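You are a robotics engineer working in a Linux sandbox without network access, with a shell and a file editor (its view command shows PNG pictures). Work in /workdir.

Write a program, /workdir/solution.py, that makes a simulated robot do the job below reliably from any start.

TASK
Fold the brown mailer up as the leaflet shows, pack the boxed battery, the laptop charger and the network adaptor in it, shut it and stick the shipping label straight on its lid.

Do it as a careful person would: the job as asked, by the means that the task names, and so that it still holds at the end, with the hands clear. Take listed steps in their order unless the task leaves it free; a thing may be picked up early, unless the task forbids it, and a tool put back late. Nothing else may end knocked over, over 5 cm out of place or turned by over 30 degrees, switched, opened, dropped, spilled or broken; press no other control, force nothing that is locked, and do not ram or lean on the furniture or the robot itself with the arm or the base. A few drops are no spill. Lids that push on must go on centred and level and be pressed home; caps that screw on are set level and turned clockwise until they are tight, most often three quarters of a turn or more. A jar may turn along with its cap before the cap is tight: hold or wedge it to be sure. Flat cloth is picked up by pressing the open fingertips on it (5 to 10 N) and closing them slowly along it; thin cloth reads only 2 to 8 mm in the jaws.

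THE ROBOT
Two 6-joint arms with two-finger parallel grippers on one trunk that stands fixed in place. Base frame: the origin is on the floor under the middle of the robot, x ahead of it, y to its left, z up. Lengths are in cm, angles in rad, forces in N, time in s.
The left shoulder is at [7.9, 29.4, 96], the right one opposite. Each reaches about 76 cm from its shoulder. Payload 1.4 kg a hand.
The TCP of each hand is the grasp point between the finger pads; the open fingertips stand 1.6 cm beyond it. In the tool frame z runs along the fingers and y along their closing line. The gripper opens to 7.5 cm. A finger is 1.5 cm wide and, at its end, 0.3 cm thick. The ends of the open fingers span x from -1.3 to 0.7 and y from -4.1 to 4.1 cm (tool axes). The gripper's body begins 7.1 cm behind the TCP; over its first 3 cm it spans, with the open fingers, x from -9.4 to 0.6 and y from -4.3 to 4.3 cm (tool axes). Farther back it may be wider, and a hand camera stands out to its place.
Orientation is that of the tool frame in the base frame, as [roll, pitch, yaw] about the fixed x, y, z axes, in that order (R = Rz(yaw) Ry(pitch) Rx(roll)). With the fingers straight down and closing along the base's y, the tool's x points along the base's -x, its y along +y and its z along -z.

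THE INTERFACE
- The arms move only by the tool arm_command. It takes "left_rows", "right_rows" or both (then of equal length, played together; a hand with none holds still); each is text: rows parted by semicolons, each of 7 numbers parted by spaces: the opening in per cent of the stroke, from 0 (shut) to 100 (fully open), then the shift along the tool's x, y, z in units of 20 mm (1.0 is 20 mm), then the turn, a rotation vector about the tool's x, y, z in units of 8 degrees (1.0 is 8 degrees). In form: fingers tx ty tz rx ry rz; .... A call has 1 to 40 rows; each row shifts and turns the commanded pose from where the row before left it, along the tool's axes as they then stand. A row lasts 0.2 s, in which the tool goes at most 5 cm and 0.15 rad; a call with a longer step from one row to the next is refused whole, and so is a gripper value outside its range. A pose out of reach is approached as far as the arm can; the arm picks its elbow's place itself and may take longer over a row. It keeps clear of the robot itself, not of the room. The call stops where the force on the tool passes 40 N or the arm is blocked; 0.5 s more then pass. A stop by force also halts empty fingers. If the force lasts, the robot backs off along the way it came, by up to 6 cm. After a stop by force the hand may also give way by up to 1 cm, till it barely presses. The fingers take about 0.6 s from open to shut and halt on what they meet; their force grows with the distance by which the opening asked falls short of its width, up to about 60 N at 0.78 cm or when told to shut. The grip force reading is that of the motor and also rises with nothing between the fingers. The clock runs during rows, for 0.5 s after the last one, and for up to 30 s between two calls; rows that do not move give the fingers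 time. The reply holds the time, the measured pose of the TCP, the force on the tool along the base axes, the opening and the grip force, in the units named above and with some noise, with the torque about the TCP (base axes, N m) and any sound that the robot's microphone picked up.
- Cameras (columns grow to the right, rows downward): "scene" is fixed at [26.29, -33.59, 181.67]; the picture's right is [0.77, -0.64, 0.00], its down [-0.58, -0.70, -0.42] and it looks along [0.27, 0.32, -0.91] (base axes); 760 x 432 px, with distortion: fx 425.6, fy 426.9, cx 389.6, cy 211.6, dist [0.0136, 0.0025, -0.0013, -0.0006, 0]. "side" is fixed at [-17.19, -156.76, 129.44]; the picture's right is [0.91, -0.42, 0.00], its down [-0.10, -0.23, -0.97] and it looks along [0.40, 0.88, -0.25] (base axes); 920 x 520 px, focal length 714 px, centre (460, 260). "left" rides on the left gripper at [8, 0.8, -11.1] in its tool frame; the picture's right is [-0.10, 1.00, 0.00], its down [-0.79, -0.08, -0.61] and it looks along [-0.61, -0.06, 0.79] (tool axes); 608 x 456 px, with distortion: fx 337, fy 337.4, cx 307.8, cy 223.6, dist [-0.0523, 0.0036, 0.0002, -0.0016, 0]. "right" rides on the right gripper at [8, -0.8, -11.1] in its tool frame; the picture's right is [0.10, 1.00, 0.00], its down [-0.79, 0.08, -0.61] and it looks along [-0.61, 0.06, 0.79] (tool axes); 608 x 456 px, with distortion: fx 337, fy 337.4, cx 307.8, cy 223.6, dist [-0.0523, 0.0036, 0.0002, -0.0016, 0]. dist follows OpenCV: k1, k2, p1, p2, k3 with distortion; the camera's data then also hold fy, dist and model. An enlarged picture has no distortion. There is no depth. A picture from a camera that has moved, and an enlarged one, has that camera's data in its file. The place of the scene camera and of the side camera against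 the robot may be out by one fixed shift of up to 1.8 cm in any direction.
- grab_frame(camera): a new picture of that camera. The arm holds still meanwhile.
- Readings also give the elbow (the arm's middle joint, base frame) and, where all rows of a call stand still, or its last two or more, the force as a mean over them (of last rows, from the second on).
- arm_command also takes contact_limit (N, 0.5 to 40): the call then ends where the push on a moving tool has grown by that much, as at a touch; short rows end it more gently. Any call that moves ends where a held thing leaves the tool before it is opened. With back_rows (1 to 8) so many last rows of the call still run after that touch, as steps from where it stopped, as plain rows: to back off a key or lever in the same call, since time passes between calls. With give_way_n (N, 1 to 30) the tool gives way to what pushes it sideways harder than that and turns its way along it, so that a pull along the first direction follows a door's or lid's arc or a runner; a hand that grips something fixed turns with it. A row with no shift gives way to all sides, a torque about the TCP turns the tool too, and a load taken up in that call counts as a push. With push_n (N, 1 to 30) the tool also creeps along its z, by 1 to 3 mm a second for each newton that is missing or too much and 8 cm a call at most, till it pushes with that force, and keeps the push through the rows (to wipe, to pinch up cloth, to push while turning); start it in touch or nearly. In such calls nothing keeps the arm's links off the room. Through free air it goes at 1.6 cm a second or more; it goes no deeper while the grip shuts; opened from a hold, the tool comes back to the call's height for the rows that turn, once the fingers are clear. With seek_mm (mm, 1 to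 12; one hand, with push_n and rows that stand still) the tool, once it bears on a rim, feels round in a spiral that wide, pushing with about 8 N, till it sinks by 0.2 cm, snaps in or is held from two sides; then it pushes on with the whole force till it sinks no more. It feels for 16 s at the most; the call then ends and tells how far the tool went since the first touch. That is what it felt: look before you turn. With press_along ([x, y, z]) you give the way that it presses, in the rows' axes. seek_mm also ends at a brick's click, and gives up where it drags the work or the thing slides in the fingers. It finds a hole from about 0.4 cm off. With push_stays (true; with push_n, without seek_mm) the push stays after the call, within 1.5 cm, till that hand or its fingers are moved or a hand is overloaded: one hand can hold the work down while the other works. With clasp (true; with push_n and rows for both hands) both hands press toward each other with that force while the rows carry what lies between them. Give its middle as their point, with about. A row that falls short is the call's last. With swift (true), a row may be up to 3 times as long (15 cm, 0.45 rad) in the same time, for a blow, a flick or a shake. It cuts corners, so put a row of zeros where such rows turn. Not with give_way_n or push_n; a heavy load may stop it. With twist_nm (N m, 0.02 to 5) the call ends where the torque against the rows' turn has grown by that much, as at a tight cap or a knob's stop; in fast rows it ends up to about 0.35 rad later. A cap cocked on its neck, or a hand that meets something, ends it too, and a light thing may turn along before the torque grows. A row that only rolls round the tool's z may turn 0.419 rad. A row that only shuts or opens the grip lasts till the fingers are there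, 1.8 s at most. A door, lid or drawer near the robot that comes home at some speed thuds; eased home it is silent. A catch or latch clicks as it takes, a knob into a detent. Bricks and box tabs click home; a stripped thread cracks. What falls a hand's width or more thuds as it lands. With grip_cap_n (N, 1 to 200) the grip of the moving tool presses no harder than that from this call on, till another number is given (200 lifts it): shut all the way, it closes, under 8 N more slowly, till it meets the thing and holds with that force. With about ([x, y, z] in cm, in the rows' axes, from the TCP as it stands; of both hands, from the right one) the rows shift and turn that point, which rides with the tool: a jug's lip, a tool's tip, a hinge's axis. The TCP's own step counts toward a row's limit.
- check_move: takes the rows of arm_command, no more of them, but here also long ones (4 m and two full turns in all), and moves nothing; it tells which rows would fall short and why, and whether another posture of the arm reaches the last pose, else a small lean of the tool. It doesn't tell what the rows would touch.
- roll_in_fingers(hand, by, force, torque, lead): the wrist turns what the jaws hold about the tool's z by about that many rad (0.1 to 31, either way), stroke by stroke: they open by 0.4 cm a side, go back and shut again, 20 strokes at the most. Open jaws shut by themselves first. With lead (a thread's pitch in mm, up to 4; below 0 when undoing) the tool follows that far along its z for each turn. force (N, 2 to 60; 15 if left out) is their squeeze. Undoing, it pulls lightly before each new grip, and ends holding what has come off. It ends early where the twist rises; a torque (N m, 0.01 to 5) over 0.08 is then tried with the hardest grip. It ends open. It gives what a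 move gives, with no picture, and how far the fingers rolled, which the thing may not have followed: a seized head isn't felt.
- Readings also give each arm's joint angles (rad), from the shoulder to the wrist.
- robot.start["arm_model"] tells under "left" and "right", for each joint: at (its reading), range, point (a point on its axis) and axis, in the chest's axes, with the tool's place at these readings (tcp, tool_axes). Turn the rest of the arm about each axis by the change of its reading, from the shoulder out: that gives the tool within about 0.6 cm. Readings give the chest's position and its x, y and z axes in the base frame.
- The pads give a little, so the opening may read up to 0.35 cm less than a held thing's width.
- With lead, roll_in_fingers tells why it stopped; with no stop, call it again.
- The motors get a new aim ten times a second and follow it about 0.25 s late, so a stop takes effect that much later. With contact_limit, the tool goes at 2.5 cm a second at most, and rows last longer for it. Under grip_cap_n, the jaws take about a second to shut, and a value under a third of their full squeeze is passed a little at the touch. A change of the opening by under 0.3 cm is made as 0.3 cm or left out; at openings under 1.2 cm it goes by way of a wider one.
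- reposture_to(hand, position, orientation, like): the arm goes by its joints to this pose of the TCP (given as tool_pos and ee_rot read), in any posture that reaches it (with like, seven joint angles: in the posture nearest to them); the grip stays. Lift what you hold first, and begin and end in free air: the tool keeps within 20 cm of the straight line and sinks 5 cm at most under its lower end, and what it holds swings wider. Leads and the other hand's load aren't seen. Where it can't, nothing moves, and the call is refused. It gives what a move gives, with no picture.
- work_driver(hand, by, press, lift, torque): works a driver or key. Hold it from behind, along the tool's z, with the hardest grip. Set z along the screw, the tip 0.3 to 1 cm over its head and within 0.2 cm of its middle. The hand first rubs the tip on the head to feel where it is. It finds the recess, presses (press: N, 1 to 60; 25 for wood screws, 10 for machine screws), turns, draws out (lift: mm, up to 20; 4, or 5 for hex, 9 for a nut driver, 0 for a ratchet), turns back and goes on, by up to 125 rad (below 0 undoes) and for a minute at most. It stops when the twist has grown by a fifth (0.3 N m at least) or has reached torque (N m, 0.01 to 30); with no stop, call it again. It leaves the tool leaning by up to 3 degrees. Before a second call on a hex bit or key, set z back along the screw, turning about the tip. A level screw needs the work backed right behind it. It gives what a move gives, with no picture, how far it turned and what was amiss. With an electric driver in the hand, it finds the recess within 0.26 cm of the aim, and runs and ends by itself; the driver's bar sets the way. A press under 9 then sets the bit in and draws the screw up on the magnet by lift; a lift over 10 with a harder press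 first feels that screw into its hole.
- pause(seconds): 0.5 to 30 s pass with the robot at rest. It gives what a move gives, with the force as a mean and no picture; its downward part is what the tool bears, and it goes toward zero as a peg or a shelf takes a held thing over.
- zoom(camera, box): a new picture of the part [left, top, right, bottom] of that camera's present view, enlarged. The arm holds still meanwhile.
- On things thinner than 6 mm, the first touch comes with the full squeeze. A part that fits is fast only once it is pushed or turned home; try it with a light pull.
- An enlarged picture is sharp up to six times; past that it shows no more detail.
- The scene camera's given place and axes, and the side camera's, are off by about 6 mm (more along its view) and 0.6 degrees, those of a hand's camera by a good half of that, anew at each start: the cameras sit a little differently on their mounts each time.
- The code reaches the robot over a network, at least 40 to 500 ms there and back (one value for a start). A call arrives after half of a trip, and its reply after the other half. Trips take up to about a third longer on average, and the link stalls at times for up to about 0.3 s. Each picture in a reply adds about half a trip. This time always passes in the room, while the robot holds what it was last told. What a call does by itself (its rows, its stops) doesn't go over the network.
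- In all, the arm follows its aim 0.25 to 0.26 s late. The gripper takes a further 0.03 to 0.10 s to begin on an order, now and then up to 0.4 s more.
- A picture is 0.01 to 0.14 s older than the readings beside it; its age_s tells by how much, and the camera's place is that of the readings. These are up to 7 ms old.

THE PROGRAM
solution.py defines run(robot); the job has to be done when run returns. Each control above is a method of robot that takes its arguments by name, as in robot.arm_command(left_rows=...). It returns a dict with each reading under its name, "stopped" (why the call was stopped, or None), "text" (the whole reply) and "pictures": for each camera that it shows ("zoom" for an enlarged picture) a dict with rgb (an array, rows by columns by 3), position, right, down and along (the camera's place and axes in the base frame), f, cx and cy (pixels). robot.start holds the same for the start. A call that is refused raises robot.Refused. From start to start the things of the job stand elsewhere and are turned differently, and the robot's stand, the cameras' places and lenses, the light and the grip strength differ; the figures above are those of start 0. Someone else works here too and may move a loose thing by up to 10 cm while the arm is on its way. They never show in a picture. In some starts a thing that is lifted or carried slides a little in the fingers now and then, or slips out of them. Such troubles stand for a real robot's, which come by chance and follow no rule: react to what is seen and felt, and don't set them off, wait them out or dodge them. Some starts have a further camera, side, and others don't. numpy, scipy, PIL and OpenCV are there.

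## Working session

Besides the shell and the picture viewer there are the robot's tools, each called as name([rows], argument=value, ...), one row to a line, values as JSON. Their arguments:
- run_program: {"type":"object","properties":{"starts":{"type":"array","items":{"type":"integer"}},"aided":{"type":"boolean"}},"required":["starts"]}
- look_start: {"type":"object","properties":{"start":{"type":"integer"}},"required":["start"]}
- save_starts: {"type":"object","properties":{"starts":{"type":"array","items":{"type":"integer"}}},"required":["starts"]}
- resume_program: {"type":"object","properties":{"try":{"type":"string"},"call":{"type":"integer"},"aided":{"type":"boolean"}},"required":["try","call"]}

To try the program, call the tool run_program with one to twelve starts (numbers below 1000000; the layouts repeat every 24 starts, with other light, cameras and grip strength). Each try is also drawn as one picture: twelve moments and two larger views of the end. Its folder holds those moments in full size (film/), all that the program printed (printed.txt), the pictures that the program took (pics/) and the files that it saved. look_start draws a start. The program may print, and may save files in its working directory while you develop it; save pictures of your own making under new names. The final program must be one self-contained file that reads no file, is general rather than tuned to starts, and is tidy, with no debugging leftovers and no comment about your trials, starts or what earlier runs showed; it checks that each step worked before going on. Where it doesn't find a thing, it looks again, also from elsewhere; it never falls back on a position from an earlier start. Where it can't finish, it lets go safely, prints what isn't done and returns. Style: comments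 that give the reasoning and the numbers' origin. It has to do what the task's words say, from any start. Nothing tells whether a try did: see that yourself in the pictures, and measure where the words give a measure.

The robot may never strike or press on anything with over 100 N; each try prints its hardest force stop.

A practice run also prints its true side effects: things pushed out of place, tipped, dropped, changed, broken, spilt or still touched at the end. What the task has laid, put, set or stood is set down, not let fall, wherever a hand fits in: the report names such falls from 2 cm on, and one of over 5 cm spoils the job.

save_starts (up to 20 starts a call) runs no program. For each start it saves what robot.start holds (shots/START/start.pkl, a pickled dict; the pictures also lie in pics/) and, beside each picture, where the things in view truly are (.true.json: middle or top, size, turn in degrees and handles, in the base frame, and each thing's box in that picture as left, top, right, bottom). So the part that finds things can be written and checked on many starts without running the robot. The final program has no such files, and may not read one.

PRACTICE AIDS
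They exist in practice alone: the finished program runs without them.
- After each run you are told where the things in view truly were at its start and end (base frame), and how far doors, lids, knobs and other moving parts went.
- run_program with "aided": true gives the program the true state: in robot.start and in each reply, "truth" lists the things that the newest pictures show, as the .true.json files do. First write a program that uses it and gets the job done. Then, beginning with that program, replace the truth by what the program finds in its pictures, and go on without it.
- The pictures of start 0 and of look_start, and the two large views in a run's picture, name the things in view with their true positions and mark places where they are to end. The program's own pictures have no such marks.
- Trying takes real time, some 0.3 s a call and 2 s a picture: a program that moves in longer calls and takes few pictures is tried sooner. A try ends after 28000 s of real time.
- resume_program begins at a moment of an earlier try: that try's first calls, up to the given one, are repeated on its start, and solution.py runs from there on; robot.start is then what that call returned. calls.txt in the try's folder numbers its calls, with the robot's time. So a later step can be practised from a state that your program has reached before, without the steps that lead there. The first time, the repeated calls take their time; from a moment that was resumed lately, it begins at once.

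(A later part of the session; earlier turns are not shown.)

```bash
cd /workdir; cut -c1-170 runs/156_start86/log.txt runs/156_start25/log.txt
```

```text
  edge 25.3 b -0.2 0.2 0.0; c -0.4 0.1 -0.1; a -0.3 -0.1 1.0; -0.2 -0.5 -0.6
== ready n59 t108 p20 cpu6 47.3 1.9 -119 
   place 47.3 1.9 -119 -> 40.5 -2.5 -82
   slide 14 14 14.8 [array([-14.9,  -5.6]), array([14.9,  5.6])]
    down l [16.2 -7.2 -0.2] lag [-0.2  0.4  0.3] F [-0.  0. -5.] w0.00
    down r [16.2  6.5 -0.2] lag [-0.2  0.2  0.3] F [ 0.  0. -5.] w0.00
      6 slipped 0.3 [ 0.1  0.2 -0.1] [-0.5 -0.3 -0. ]
      13 slipped 0.2 [ 0.6  0.3 -0.1] [-0.6 -0.6 -0. ]
  see 71 
   place 40.7 -2.6 -79 -> 40.5 -2.5 -82
   slide 2 2 2.1 [array([-14.9,  -5.6]), array([14.9,  5.6])]
    down l [16.5 -7.  -0.1] lag [-0.4  0.3  0.2] F [-0. -0. -5.] w0.00
    down r [15.9  6.5 -0.2] lag [0.1 0.2 0.3] F [ 0.  0. -5.] w0.00
      1 slipped -0.9 [ 1.4 -1.   0. ] [ 0.3 -0.6  0.1]
  see 82 
side right 40.4 -2.2 -81
base SLIP [ 0.1 -0.4  0.1] [ 0.  -0.3  0.1] [ 1.4 -4.6 -1.7]
ty2 SLIP [ 0.1 -0.6  0. ] [ 1.3 -4.8 -1.7]
ty11 SLIP [ 0.3 -0.8 -0.1] [ 1.5 -4.4 -2. ]
tx-10 SLIP [-0.  -1.  -0.1] [ 1.5 -5.1 -2.3]
tx0 SLIP [ 0.5 -1.1  0. ] [ 1.3 -4.4 -1.5]
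az110 SLIP [ 1.4 -4.3 -1.5]
p10 SLIP [ 2.  -6.9 -2.4]
p5 SLIP [ 0.9 -2.9 -0.8]
a2.5 SLIP [ 1.5 -4.6 -1.4]
up-1 SLIP [ 1.5 -4.6 -1.5]
dn6 SLIP [ 1.4 -4.3 -1.1]
x3 SLIP [ 1.5 -4.8 -1.6]
base SLIP [ 0.3 -1.2 -0.2] [ 1.7 -5.4 -2.2]
== crack n152 t313 p22 cpu15 40.4 -2.2 -81 
  edge 25.7 b -0.1 -0.1 0.7; c -0.2 -0.5 1.5; a -0.3 -0.2 0.4; -0.2 0.2 2.4
== ready n59 t123 p20 cpu6 47.5 -4.5 -111 
   place 47.5 -4.5 -111 -> 42.0 0.0 -89
   aside battery 57.3 27.7 23
   pick battery 1 est -0.2 0.1 0.2 true -0.0 -0.1 -0.4
    grip battery l [33.6 -2.2  0.9] lag [ 0.1 -0.1 -0.2] F [ 0.  0. -1.] w5.55
   place 47.5 -4.5 -111 -> 42.0 0.0 -89
   slide 11 11 11.7 [array([-14.9,  -5.6]), array([14.9,  5.6])]
    down l [16.2 -7.  -0.4] lag [-0.2  0.3  0.5] F [-0.  0. -5.] w0.00
    down r [16.2  6.6 -0.1] lag [-0.2  0.1  0.2] F [ 0. -0. -5.] w0.00
      5 slipped -0.0 [-1. -0. -0.] [-0.   0.2 -0.1]
      10 slipped 0.1 [-1.2 -0.1 -0.1] [-0.2  0.1 -0. ]
  see 87 
side left 42.9 -0.4 -90
base OK [-0.1 -0.4  0.1] [-0.1 -0.2  0.1] [-0.2 -0.2 -0.5] [-0.1 -0.2 -0.3] [ 0.1 -0.3 -0.1] [ 0.1 -0.4 -0.2]
ty2 OK [ 0.1 -0.4  0.1] [ 0.1 -0.2  0.3] [ 0.2 -0.4 -0.2]
ty11 SLIP [-0.1 -0.5  0.1] [-0.1 -0.1  0.1] [ 1.3 -5.1 -2.6]
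tx-10 SLIP [-0.3 -0.6 -0. ] [-0.3 -0.2  0.2] [ 1.3 -5.1 -2.6]
tx0 SLIP [ 0.1 -0.6  0.1] [ 0.9 -3.5 -0.8]
az110 SLIP [-0.2 -0.6  0.1] [-0.2 -0.3  0.2] [ 1.3 -5.2 -2.7]
p10 SLIP [-0.2 -1.3 -0. ] [ 1.5 -6.6 -3. ]
p5 SLIP [-0.1 -1.2  0. ] [-0.1 -0.2  0.3] [ 1.  -3.8 -2. ]
a2.5 SLIP [-0.1 -1.3  0. ] [ 1.  -4.3 -1.8]
up-1 SLIP [-0.  -1.3  0. ] [ 0.8 -3.8 -0.9]
dn6 SLIP [-0.  -1.4  0.2] [ 1.  -4.  -1.5]
x3 SLIP [ 0.2 -1.7 -0.1] [ 1.4 -4.8 -1.9]
base SLIP [ 0.2 -1.5  0.1] [ 1.3 -4.6 -1.8]
== crack n172 t392 p24 cpu14 42.9 -0.4 -90 
```

```bash
cd /workdir; ls; wc src/*; cat build.py
```

```text
build.py
dev
exp
old
pics
runs
shots
solution.py
src
start0
   211   1206   8222 src/10_geom.py
    84    496   3809 src/20_mailer.py
    68    403   2940 src/25_body.py
   183   1358  11010 src/28_vision.py
   195   1215   9871 src/30_motion.py
   188   1248  10306 src/40_cell.py
   246   1466  11611 src/45_survey.py
   135    938   7081 src/48_track.py
   168    810   6793 src/50_hand.py
   206   1309   9827 src/53_items.py
   237   1689  12400 src/56_place.py
   390   2505  19310 src/60_fold.py
   104    682   4969 src/65_pack.py
   154    809   6668 src/70_close.py
   158   1124   7998 src/80_label.py
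    49    179   1697 src/90_run.py
  2776  17437 134512 total
import sys,glob,base64,pickle,zlib,ast,re
txt=''.join(open(p).read() for p in sorted(glob.glob('/workdir/src/*.py')))
open('/workdir/dev/lib.py','w').write(txt)
DEBUG={'say','note','audit','audit_item','audit_label'}
def strip(txt):
    def dbg(n):
        if isinstance(n,ast.Expr):
            v=n.value.elt if isinstance(n.value,ast.ListComp) else n.value
            return isinstance(v,ast.Call) and isinstance(v.func,ast.Name) and v.func.id in DEBUG
        return isinstance(n,ast.If) and not n.orelse and all(map(dbg,n.body))
    lines=txt.split('\n'); drop=set()
    for n in ast.walk(ast.parse(txt)):
        if dbg(n): drop|=set(range(n.lineno-1,n.end_lineno))
    lines=[l for i,l in enumerate(lines) if i not in drop]
    for n in ast.walk(ast.parse('\n'.join(lines))):
        if isinstance(n,ast.ExceptHandler) and n.name and not any(isinstance(m,ast.Name) and m.id==n.name for m in ast.walk(n)):
            lines[n.lineno-1]=lines[n.lineno-1].replace(' as '+n.name,'')
    return '\n'.join(lines)
if len(sys.argv)==1: txt=strip(txt)
for e in sys.argv[1:]:
    if ':' in e:
        r,s=e.split(':'); r,*k=r.split('.'); d=glob.glob('/workdir/runs/%03d_start%s'%(int(r),k[0] if k else '*'))[0]; b=open(f'{d}/state_{s}.pkl','rb').read()
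        txt+='\nRESUME[%r]=%r\n'%(e,base64.b64encode(zlib.compress(b))); print('resume',d.split('/')[-1],'call',pickle.loads(b)['n'])
    else: txt+='\n\n'+open(e).read()
open('/workdir/solution.py','w').write(txt); compile(txt,'s','exec')
```

```bash
cd /workdir; cat src/60_fold.py
```

```text
# ---------------------------------------------------------------------------
# Leaflet step 2: the front and back walls
# ---------------------------------------------------------------------------
HOLD_BACK_WALL = tool((4.4, 8.7, 0.3), (-47, 2, 94))
HOLD_MIDDLE = tool((1, 0, 0.3), (-11, 3, 17))
HOLD_INNER_WALL = tool((20.5, 0, 0.3), (-40, 0, 90))
FRONT_LEANS = {0: (-16, 35, 90), 90: (-22, 40, 90)}
FRONT_UP = Fold("front", "front", (5, -10.5, -0.5), FRONT_LEANS, 26)
BEFORE_FRONT = tool((5, -13.8, 0.5), (-16, 16, 90))
FRONT_OVER = Fold("front", "front", (-4, -10.9, -0.5), {20: (-16, 22, 90), 90: FRONT_LEANS[90]}, 24)
# The back wall is raised by the flap's edge, with the side of a finger 2.8 cm above its tip.
BACK_UP = Fold("back", "flap", (8.7, 24.5, -0.9), {12: (-42, 34, -15), 60: (-62, 22, -15), 100: (-55, 5, -15)},
               28, tip=np.array([0.3, 0, -1.2]))
# Rocked and turned by turns, a pad walks on its two corners down past the lifted edge, by 2 to 3 mm a step.
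# The edge is only 3 mm high, so the finger begins nearly upright, with its lowest corner sure to touch first.
WALK = ((-5, 6, 101), (14, 6, 101), (14, 8, 78), (-15, 10, 78), (-15, 12, 100))


def at_front_edge(angle, lean=WALK[0], radius=17.02):
    """An open finger's pad against the front edge, which swings about the back crease."""
    point = (4, 4.9 - radius * math.cos(rad(angle)), radius * math.sin(rad(angle)) + 0.05)
    return one_finger(point, lean, 45, -Y)


def crack(hand):
    """No finger gets under flat card, but friction on its edge lifts it by a centimetre, and then one does.
    Tipping the card further bends the back crease, after which the front edge stays clear of the table."""
    before, edge = at_front_edge(0, radius=18.2), at_front_edge(0)
    for _ in range(4):
        hand.go(shifted(before, UP * 3), 45, margin=1.5)
        # The joints' friction takes up some 3 N, so it needs more to be sure that the tip is right down.
        hand.move([before, (before, -8 * UP), (before, -8 * UP)], 4)
        hand.move([(edge, (0, 2, -7)), (edge, (0, 7, -6)), (edge, (0, 7, -3))], 3)
        say(hand, "edge")
        felt = 17.1 + np.clip(hand.lag()[1], -1.2, 0.5)
        # Once the edge has slipped off the pad, nothing stands against the push and the hand runs ahead.
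        if np.linalg.norm(hand.lag()) < 1.8:
            hand.move([(at_front_edge(4, lean, felt), (0, 7, 1)) for lean in WALK for _ in range(2)], 6)
            say(hand, "walked")
        if np.linalg.norm(hand.lag()) < 1.8:
            lean, under = FRONT_LEANS[0], felt - 1.2
            hand.move([(at_front_edge(5, lean, felt), (0, 5, 1)), (at_front_edge(5, lean, under), (0, 2, 1))], 6)
            hand.move([(at_front_edge(a, lean, under), rot(-X * rad(a)) @ (0, 0, 2)) for a in range(10, 46, 5)], 12)
            say(hand, "up")
            return hand.move([at_front_edge(a, lean, radius) for a, radius in ((35, under), (25, under), (18, 19))], 10)
        note("slip")
        hand.move([shifted(hand.aim, UP * 3)], 8)
    raise Trouble("the front edge slips off the finger")


def under_front(angle, front):
    """Shut fingertips under the front wall, which swings with the bottom about the back crease."""
    F = panel_frames({"bottom": angle, "front": front})["front"]
    point = np.maximum(apply(F, (5, -10.6, -0.55)), (-np.inf, -np.inf, 0.6))
    return tool(point, (-16, 35 + 0.15 * angle, 90)), F[:3, 2] * 2 * (angle > 0)


def hold_flat(hand):
    """Press the mailer on the table by the far part of an end wall. If it has tipped up, the fingers follow it down."""
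    tilt = rad(hand.cell.angles["bottom"])
    hand.press(HOLD_INNER_WALL, 25, max(100 - 120 * abs(tilt), 55), (0, 8 - 8 * math.cos(tilt), 4 + 8 * math.sin(tilt)))
    hand.cell.angles["bottom"] = 0


def raise_front(cell, hand, count):
    cell.back_off()
    holder, front = hand.other, max(cell.angles["front"] - 5, 0)
    holder.press(HOLD_BACK_WALL, 20)
    holder.move([(HOLD_BACK_WALL, (0, -4, -21))])
    if cell.angles["front"] + cell.angles["bottom"] < 9:
        crack(hand)
        hand.move([shifted(BEFORE_FRONT, UP * 2.5)], 8, 0)
    else:
        hand.go(shifted(BEFORE_FRONT, UP * 2.5), 0, margin=1.5)
    hand.move([BEFORE_FRONT, under_front(0, 0)], 4)
    # The back crease has to be bent so far that the lid stays off the table for all its weight.
    angles = np.linspace(0, 56 + 3 * count, 8)
    hand.move([under_front(angle, front) for angle in angles], 10)
    cell.arms.wait(2 + 2 * count)
    say(hand, "tipped")
    hand.move([under_front(angle, front) for angle in angles[::-1]], 12)
    cell.angles.update(bottom=20, back=20)
    holder.draw_off(UP * 5)
    holder.move([shifted(HOLD_MIDDLE, UP * 5), shifted(HOLD_MIDDLE, UP * 3)])
    holder.move([HOLD_MIDDLE, (HOLD_MIDDLE, -20 * UP)], 4)
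    say(hand, "under")
    hand.move(FRONT_UP.sweep((5 + front, 0.5), (30 + front / 2, 1.2), (60, 1)), 5)
    FRONT_UP.lead(hand, 60, 90, ([0], [1]))
    say(hand, "apex")
    hand.move(FRONT_UP.sweep((90, 1), (35, 0)), 10)
    cell.angles.update(bottom=0, front=42)
    hand.draw_off((2, -2, 3))
    # The hands change parts, so that the mailer is never let go.
    hold_flat(hand)
    holder.leave(UP * 5)


def behind_lid(back, lid, panel, point, lean, moment, drag=0.0):
    F = panel_frames({"back": back, "lid": lid})[panel]
    return tool(apply(F, (*point, -0.5)), lean), (F[:3, 2] - drag * F[:3, 1]) * moment / (point[1] - 4.9)


# Past upright the lid would take the bend in place of the back crease, so the finger slides down to the wall.
BACK_OVER = [behind_lid(*row) for row in (
    (104, 10, "flap", (6.5, 23.5), (-42, -8, -15), 30), (112, 8, "lid", (6, 19.5), (-37, -12, -15), 30, 0.4),
    (122, 4, "lid", (5, 15), (-33, -12, -15), 30, 0.4), (131, 0, "back", (3, 11.6), (-28, -12, -15), 30, 0.4),
    (138, 0, "back", (3, 11.4), (-28, -8, -15), 50), (144, 0, "back", (3, 11.4), (-28, -4, -15), 90))]
BACK_EASED = [behind_lid(*row) for row in (
    (130, 0, "back", (3, 11.4), (-28, -8, -15), 20), (112, 0, "lid", (5, 15), (-33, -12, -15), 10),
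    (95, 0, "flap", (6.5, 23.5), (-42, -8, -15), 3), (70, 0, "flap", (8, 23.5), (-55, 0, -15), 0))]


def get_behind_lid(cell, hand):
    """Come in from the side, behind the leaning lid; gives the angle at which the finger then stands."""
    angle = np.clip(cell.angles["back"] + cell.angles["lid"] * 0.6 - 9, 10, 70)
    hand.go(shifted(BACK_UP.pose(angle), X * np.interp(angle, (10, 40), (4.5, 7))), 0)
    hand.move([BACK_UP.pose(angle)], 8)
    return angle


def overbend_back(cell, hand):
    hold_flat(hand.other)
    angle = get_behind_lid(cell, hand)
    hand.move(BACK_UP.sweep((angle, 0), (angle + 20, 1), (105, 1)), 12)
    hand.move(BACK_OVER, 8)
    cell.arms.wait(4)  # a crease goes on yielding for some seconds
    say(hand, "apex")
    hand.move(BACK_EASED, 12)
    cell.angles.update(back=80, lid=2)
    hand.leave(X * 10)


def overbend_front(cell, hand):
    hold_flat(hand.other)
    angle = max(cell.angles["front"] - 25, 10)
    hand.go(shifted(FRONT_OVER.pose(angle), (0, -2, 1)), 0, margin=1.5)
    hand.move(FRONT_OVER.sweep((angle, 0), (90, 1), (133, 1.3)), 12)
    hand.move(FRONT_OVER.sweep((133, 1.3), (143, 3.3)), 8)
    cell.arms.wait(4)
    say(hand, "apex")
    hand.move(FRONT_OVER.sweep((143, 2), (70, 0)))
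    cell.angles["front"] = 82
    hand.leave((0, -2, 5))


def wall_needs(side):
    """One hand raises the front wall and then holds the mailer, while the other one sets both walls."""
    return ([(side, T) for T in (at_front_edge(0, radius=18.2), at_front_edge(4, WALK[2]), BEFORE_FRONT, HOLD_INNER_WALL)]
            + [(OTHER[side], T) for T in (HOLD_BACK_WALL, shifted(BACK_UP.pose(10), X * 4.5), BACK_UP.pose(35),
                                          shifted(FRONT_OVER.pose(17), (0, -2, 1)), BACK_OVER[-1][0])])


def fold_walls(cell):
    hand = Hand(cell, max(SIDES, key=lambda side: best_place(cell, wall_needs(side))[1]))
    make_room(cell, wall_needs(hand.side))
    fold_until(cell, "raise the front wall", dict(front=28, back=7), ["lid"], lambda n: raise_front(cell, hand, n))
    fold_until(cell, "set the back wall", dict(back=66, lid=-20), ["flap", "left back ear", "right back ear"],
               lambda _: overbend_back(cell, hand.other))
    fold_until(cell, "set the front wall", dict(front=70), [], lambda _: overbend_front(cell, hand.other))
    hand.leave(UP * 4)


# ---------------------------------------------------------------------------
# Leaflet steps 3 to 5: ears, outer walls, inner walls. One hand holds the
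# mailer by its front wall or by its lid, which also keeps that wall upright.
# ---------------------------------------------------------------------------
END_PARTS = ("outer", "top", "inner", "front ear", "back ear")
WAY_OFF = {"front": (1, -0.5, 6), "lid": (9.5, 0, 1.5)}


def on_front_wall(angle):
    return tool(on_panel("front", (6, -9.1, 0), {"front": angle}), rot(X * rad(90 - angle)) @ axes(-20, 0, 90))


def on_lid(lid, back=89):
    """Pinching the lid's edge, between its hinge and the wing."""
    turned = panel_frames({"back": back, "lid": lid})["lid"] @ inv(panel_frames({"back": 90})["lid"])
    return turned @ tool((7.8, 4.9, 12), (-63, -1, -90))


def lid_needs(side):
    return [(side, T) for T in (shifted(on_lid(0), WAY_OFF["lid"]), on_lid(0, 83))]


def pinch(hand, panel="front", angle=88):
    """Take hold of the front wall or the lid, stand that wall at an angle, and press the mailer on the table with it."""
    cell, wall = hand.cell, "front" if panel == "front" else "back"
    if (cell.pinching, cell.pinched) != (hand.side, panel):
        unpinch(cell)
        T = on_front_wall(cell.angles[wall]) if panel == "front" else on_lid(cell.angles["lid"], cell.angles[wall])
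        hand.check_reach(T)
        hand.go(shifted(T, WAY_OFF[panel]), 55, margin=1.5)
        hand.move([T], 10)
        hand.set_opening(0, 4, grip_cap_n=200)
        cell.pinching, cell.pinched = hand.side, panel
        if not 0.1 < cell.arms.width(hand.side) < 0.5:
            raise Trouble("the %s is not between the fingers" % panel)
    elif abs(cell.angles[wall] - angle) < 2.5:
        return
    held, force = (on_front_wall(angle), 15) if panel == "front" else (on_lid(0, angle), 10)
    hand.move([(held, cell.arms.push[hand.side][2] * UP), (held, -force * UP)], 8)
    cell.angles.update({wall: angle, "lid": cell.angles["lid"] * (panel == "front")})


def unpinch(cell):
    if cell.pinching:
        hand, cell.pinching = Hand(cell, cell.pinching), None
        hand.move([hand.aim])
        hand.set_opening(45)
        hand.leave(WAY_OFF[cell.pinched])
        inspect(cell, ["front"] if cell.pinched == "front" else ["back", "lid"])


def ear_fold(wall, angle=88):
    y, lean = (-6.8, (-58, 15, -10)) if wall == "front" else (6.8, (-55, 35, -30))
    return Fold("right %s ear" % wall, "right %s ear" % wall, (13.1, y, -0.6), {0: lean}, 9, {wall: angle})


def fold_ear(cell, hand, wall, count):
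    # Past upright a wall would lower its ear onto the flat end wall, where it jams. By the lid it is held less surely.
    pinch(hand.other, *(("front", 88 - 4 * count) if wall == "front" else ("lid", 85 - 4 * count)))
    name = hand.own(wall + " ear")
    fold, first = ear_fold(wall, cell.angles[wall]), min(cell.angles[name] - 25, 45)
    hand.go(shifted(fold.pose(first), (3, 0, 1)), 0, margin=1.5)
    hand.move(fold.sweep((first, 0), (first + 45, 1), (90, 1), (138, 1 + 0.5 * count)), 6)
    cell.arms.wait(3)
    say(hand, "apex")
    hand.move(fold.sweep((138, 1), (65, 0)), 10)
    cell.angles[name] = 85
    hand.leave((6, 0, 3))


def ear_needs(side, wall):
    fold = ear_fold(wall)
    held = [(OTHER[side], on_front_wall(88))] if wall == "front" else lid_needs(OTHER[side])
    return held + [(side, shifted(fold.pose(-35), (3, 0, 1))), (side, fold.pose(138))]


def fold_in_ears(cell):
    for side, wall in (("left", "front"), ("left", "back"), ("right", "back"), ("right", "front")):
        hand = Hand(cell, side)
        make_room(cell, ear_needs(side, wall), OTHER[side])
        fold_until(cell, "fold in the %s %s ear" % (side, wall), {hand.own(wall + " ear"): 60}, [],
                   lambda n: fold_ear(cell, hand, wall, n))


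def behind_end_wall(outer, roll, y, lean=(-52, 20, -8), force=0.0, opening=0):
    """The inner finger on the outside of the inner wall, near its end; roll is the bend of the two top creases."""
    F = panel_frames({"right outer": outer, "right top": roll / 2, "right inner": roll / 2})["right inner"]
    point = apply(F, (np.interp(roll, (10, 60), (23.3, 22.6)), y, -0.5))
    point[2] = max(point[2], 1.0)  # pushed along the table, the fingertip would dig in
    return one_finger(point, lean, opening, -X), F[:3, 2] * force, opening


def rolling(outer, roll, force=0.0):
    """The fingers open as they roll the inner wall over, so that one of them stays outside the outer wall."""
    share, upright = np.interp(roll, (10, 90), (0, 1)), np.interp(outer, (45, 90), (0, 1))
    lean = (-52 + 32 * share * upright, 28 + 5 * (upright + share), 8 * share - 8)
    return behind_end_wall(outer, roll, 0.8 + 1.2 * share, lean, force, np.clip((roll - 10) * 2.5, 0, 100))


def raise_end_wall(cell, hand, count):
    """The holding hand lifts the whole mailer a little, so that a finger gets under the flat wall."""
    holder, under = hand.other, behind_end_wall(0, 0, -2)[0]
    pinch(holder)
    hand.go(shifted(under, (4, 0, 3)), 0, margin=1.5)
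    hand.move([shifted(under, X * 4)], 8)
    held = holder.aim
    holder.move([held, shifted(held, UP * (4.6 + count))], 6)
    hand.move([under], 10)
    holder.move([held, (held, -15 * UP)], 5)
    say(hand, "under")
    hand.move([behind_end_wall(a, 0, -2, force=1.3) for a in range(5, 96, 10)], 8)
    cell.arms.wait(2)
    say(hand, "apex")
    hand.move([behind_end_wall(a, 0, -2) for a in range(85, 24, -10)])
    cell.angles[hand.own("outer")] = 36
    hand.leave((4, 0, 1))


def straighten_back(cell, hand):
    angle = get_behind_lid(cell, hand)
    hand.move(BACK_UP.sweep((angle, 0), (96, 0.6)))
    say(hand, "apex", BACK_UP.tip)
    hand.move(BACK_UP.sweep((96, 0.5), (72, 0)))
    cell.angles["back"] = 84
    hand.leave(X * 10)


def astride_end_wall(angle, reach, push=(0, 0, 0), opening=None, tx=0):
    """One finger outside the upright outer wall, the other on the inner wall, which hangs from its top
    at an angle below level, at some reach from there."""
    x, _, z = np.array([9.63, 0, 7.45]) + rot(-Y * rad(angle)) @ (-reach, 0, 0.15)
    opening = opening or (10.47 - x) / STROKE
    return one_finger((x, 2.5, z), (tx, 40, 0), opening, -X), push, opening


def below_end_wall(outer, force=0.0):
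    """The outer one of the open fingers on the outside of the outer wall."""
    F = panel_frames({"right outer": outer})["right outer"]
    lean = between(outer, (70, 90), ((-52, 28, -8), (-25, 38, 0)))
    return one_finger(apply(F, (15.7, 2, -0.3)), lean, 100, X), F[:3, 2] * force


def roll_end_wall(cell, hand):
    first = max(cell.angles[hand.own("outer")] - 22, 8)
    if cell.angles[hand.own("top")] + cell.angles[hand.own("inner")] < 50:
        hand.go(shifted(rolling(first, 0)[0], (4, 0, 0.5)), 0, margin=1.5)
        hand.move([rolling(a, 0) for a in np.linspace(first, 40, 4)] + [rolling(a, 5, 1.3) for a in range(55, 96, 10)], 10)
        say(hand, "up")
        hand.move([rolling(90, roll, 2.5) for roll in range(10, 101, 10)], 6)
    else:
        # A wall that has sprung open again stands half rolled; pushed by its end, it would jam on the ears.
        hand.go(shifted(below_end_wall(first)[0], (5, 0, 1)), 100, margin=1.5)
        hand.move([below_end_wall(a, a / 30) for a in np.linspace(first, 90, 8)], 6)
    say(hand, "rolled")
    hand.move([astride_end_wall(*row) for row in (
        (15, 4.5, (0, 0, -3), 80, -10), (25, 4.4, (-1, 0, -4), 67), (45, 4.6, (-2, 0, -4)),
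        (58, 5, (-2, 0, -3)), (70, 5, (-1, 0, -2)), (80, 4.9), (90, 4.9))], 3)


def lock_end_wall(cell, hand, count):
    # The ear of a leaning back wall stands so high that it keeps the tab from its slot, and lifting the mailer
    # has let that wall sag. Once one end is locked, it holds the front wall and mostly the back wall too.
    first = cell.angles[hand.other.own("outer")] < 80
    pinch(hand.other, "front" if first or cell.angles["back"] > 84 else "lid", 89)
    if first and (count == 0 or cell.angles["back"] < 83):
        straighten_back(cell, hand)
    cell.arms.clicked = False
    T = astride_end_wall(90, 5.2)[0]
    # A wall that is down but not locked stays where it is by friction.
    if cell.angles[hand.own("outer")] > 80 and cell.angles[hand.own("top")] + cell.angles[hand.own("inner")] > 160:
        hand.go(T @ pose(p=-UP * 9), 40, margin=1.5)
        hand.move([T], 6)
    else:
        roll_end_wall(cell, hand)
    # Right down, the two walls and the ears between them read 0.85 cm. Low fingers have the most leverage for that.
    for _ in range(3):
        hand.set_opening(0, 4)
        shut = cell.arms.width(hand.side)
        say(hand, "shut")
        if not 1.1 < shut < 2.2:
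            break
        hand.move([hand.aim] * 2 + [shifted(T, -0.3 * UP)] * 2, 4, (shut + 0.6) / STROKE)
    if not 0.5 < shut < 1.6 or np.linalg.norm(hand.lag()) > 2:
        raise Trouble("the end wall is not between the fingers")
    # The tab drops into its slot once the wall's top is pressed down (by the palm) and the walls are squeezed.
    hand.move([T] * 3, opening=22)
    snug = (shut + 0.06) / STROKE
    for force, opening in ((5, 22), (5, snug), (28, snug), (28, 22), (28, shut / STROKE), (28, 22),
                           (32, snug), (32, snug - 2)):
        hand.move([(T, wrench(T, -force * UP, np.array([0.3, 0, -7.0])))] * 2, opening=opening)
        if cell.arms.clicked:
            break
    say(hand, "locked %s" % force)
    hand.set_opening(22)
    hand.move([T])
    hand.set_opening(40, 2)
    cell.angles.update({hand.own(part): 90 for part in END_PARTS})
    hand.leave(T[:3, 2] * -9)


def end_needs(side):
    return [(OTHER[side], on_front_wall(88))] + [(side, T) for T in (
        shifted(behind_end_wall(0, 0, -2)[0], X * 4), shifted(rolling(15, 0)[0], X * 4), astride_end_wall(90, 5)[0])]


def raise_end(cell, hand):
    make_room(cell, end_needs(hand.side), hand.other.side)
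    fold_until(cell, "raise the %s wall" % hand.side, {hand.own("outer"): 18}, ["back"],
               lambda n: raise_end_wall(cell, hand, n))


def roll_end(cell, hand):
    def look():
        # A click vouches for the inner wall, which is hard to see.
        inspect(cell, ["back", *map(hand.own, ("outer",) if cell.arms.clicked else ("outer", "top", "inner"))])

    needs = end_needs(hand.side)
    if cell.angles[hand.other.own("outer")] < 80:
        needs += [(hand.side, T) for T in (shifted(BACK_UP.pose(60), X * 7), BACK_UP.pose(96))]
    elif cell.angles["back"] <= 84:
        needs += lid_needs(hand.other.side)
    make_room(cell, needs, hand.other.side)
    until(cell, "lock the %s wall" % hand.side, lambda: cell.arms.clicked and cell.angles[hand.own("outer")] > 80,
          lambda n: lock_end_wall(cell, hand, n), look, 6)
    cell.locked.update({hand.own(part): 90 for part in END_PARTS})
    cell.angles.update(cell.locked)
```

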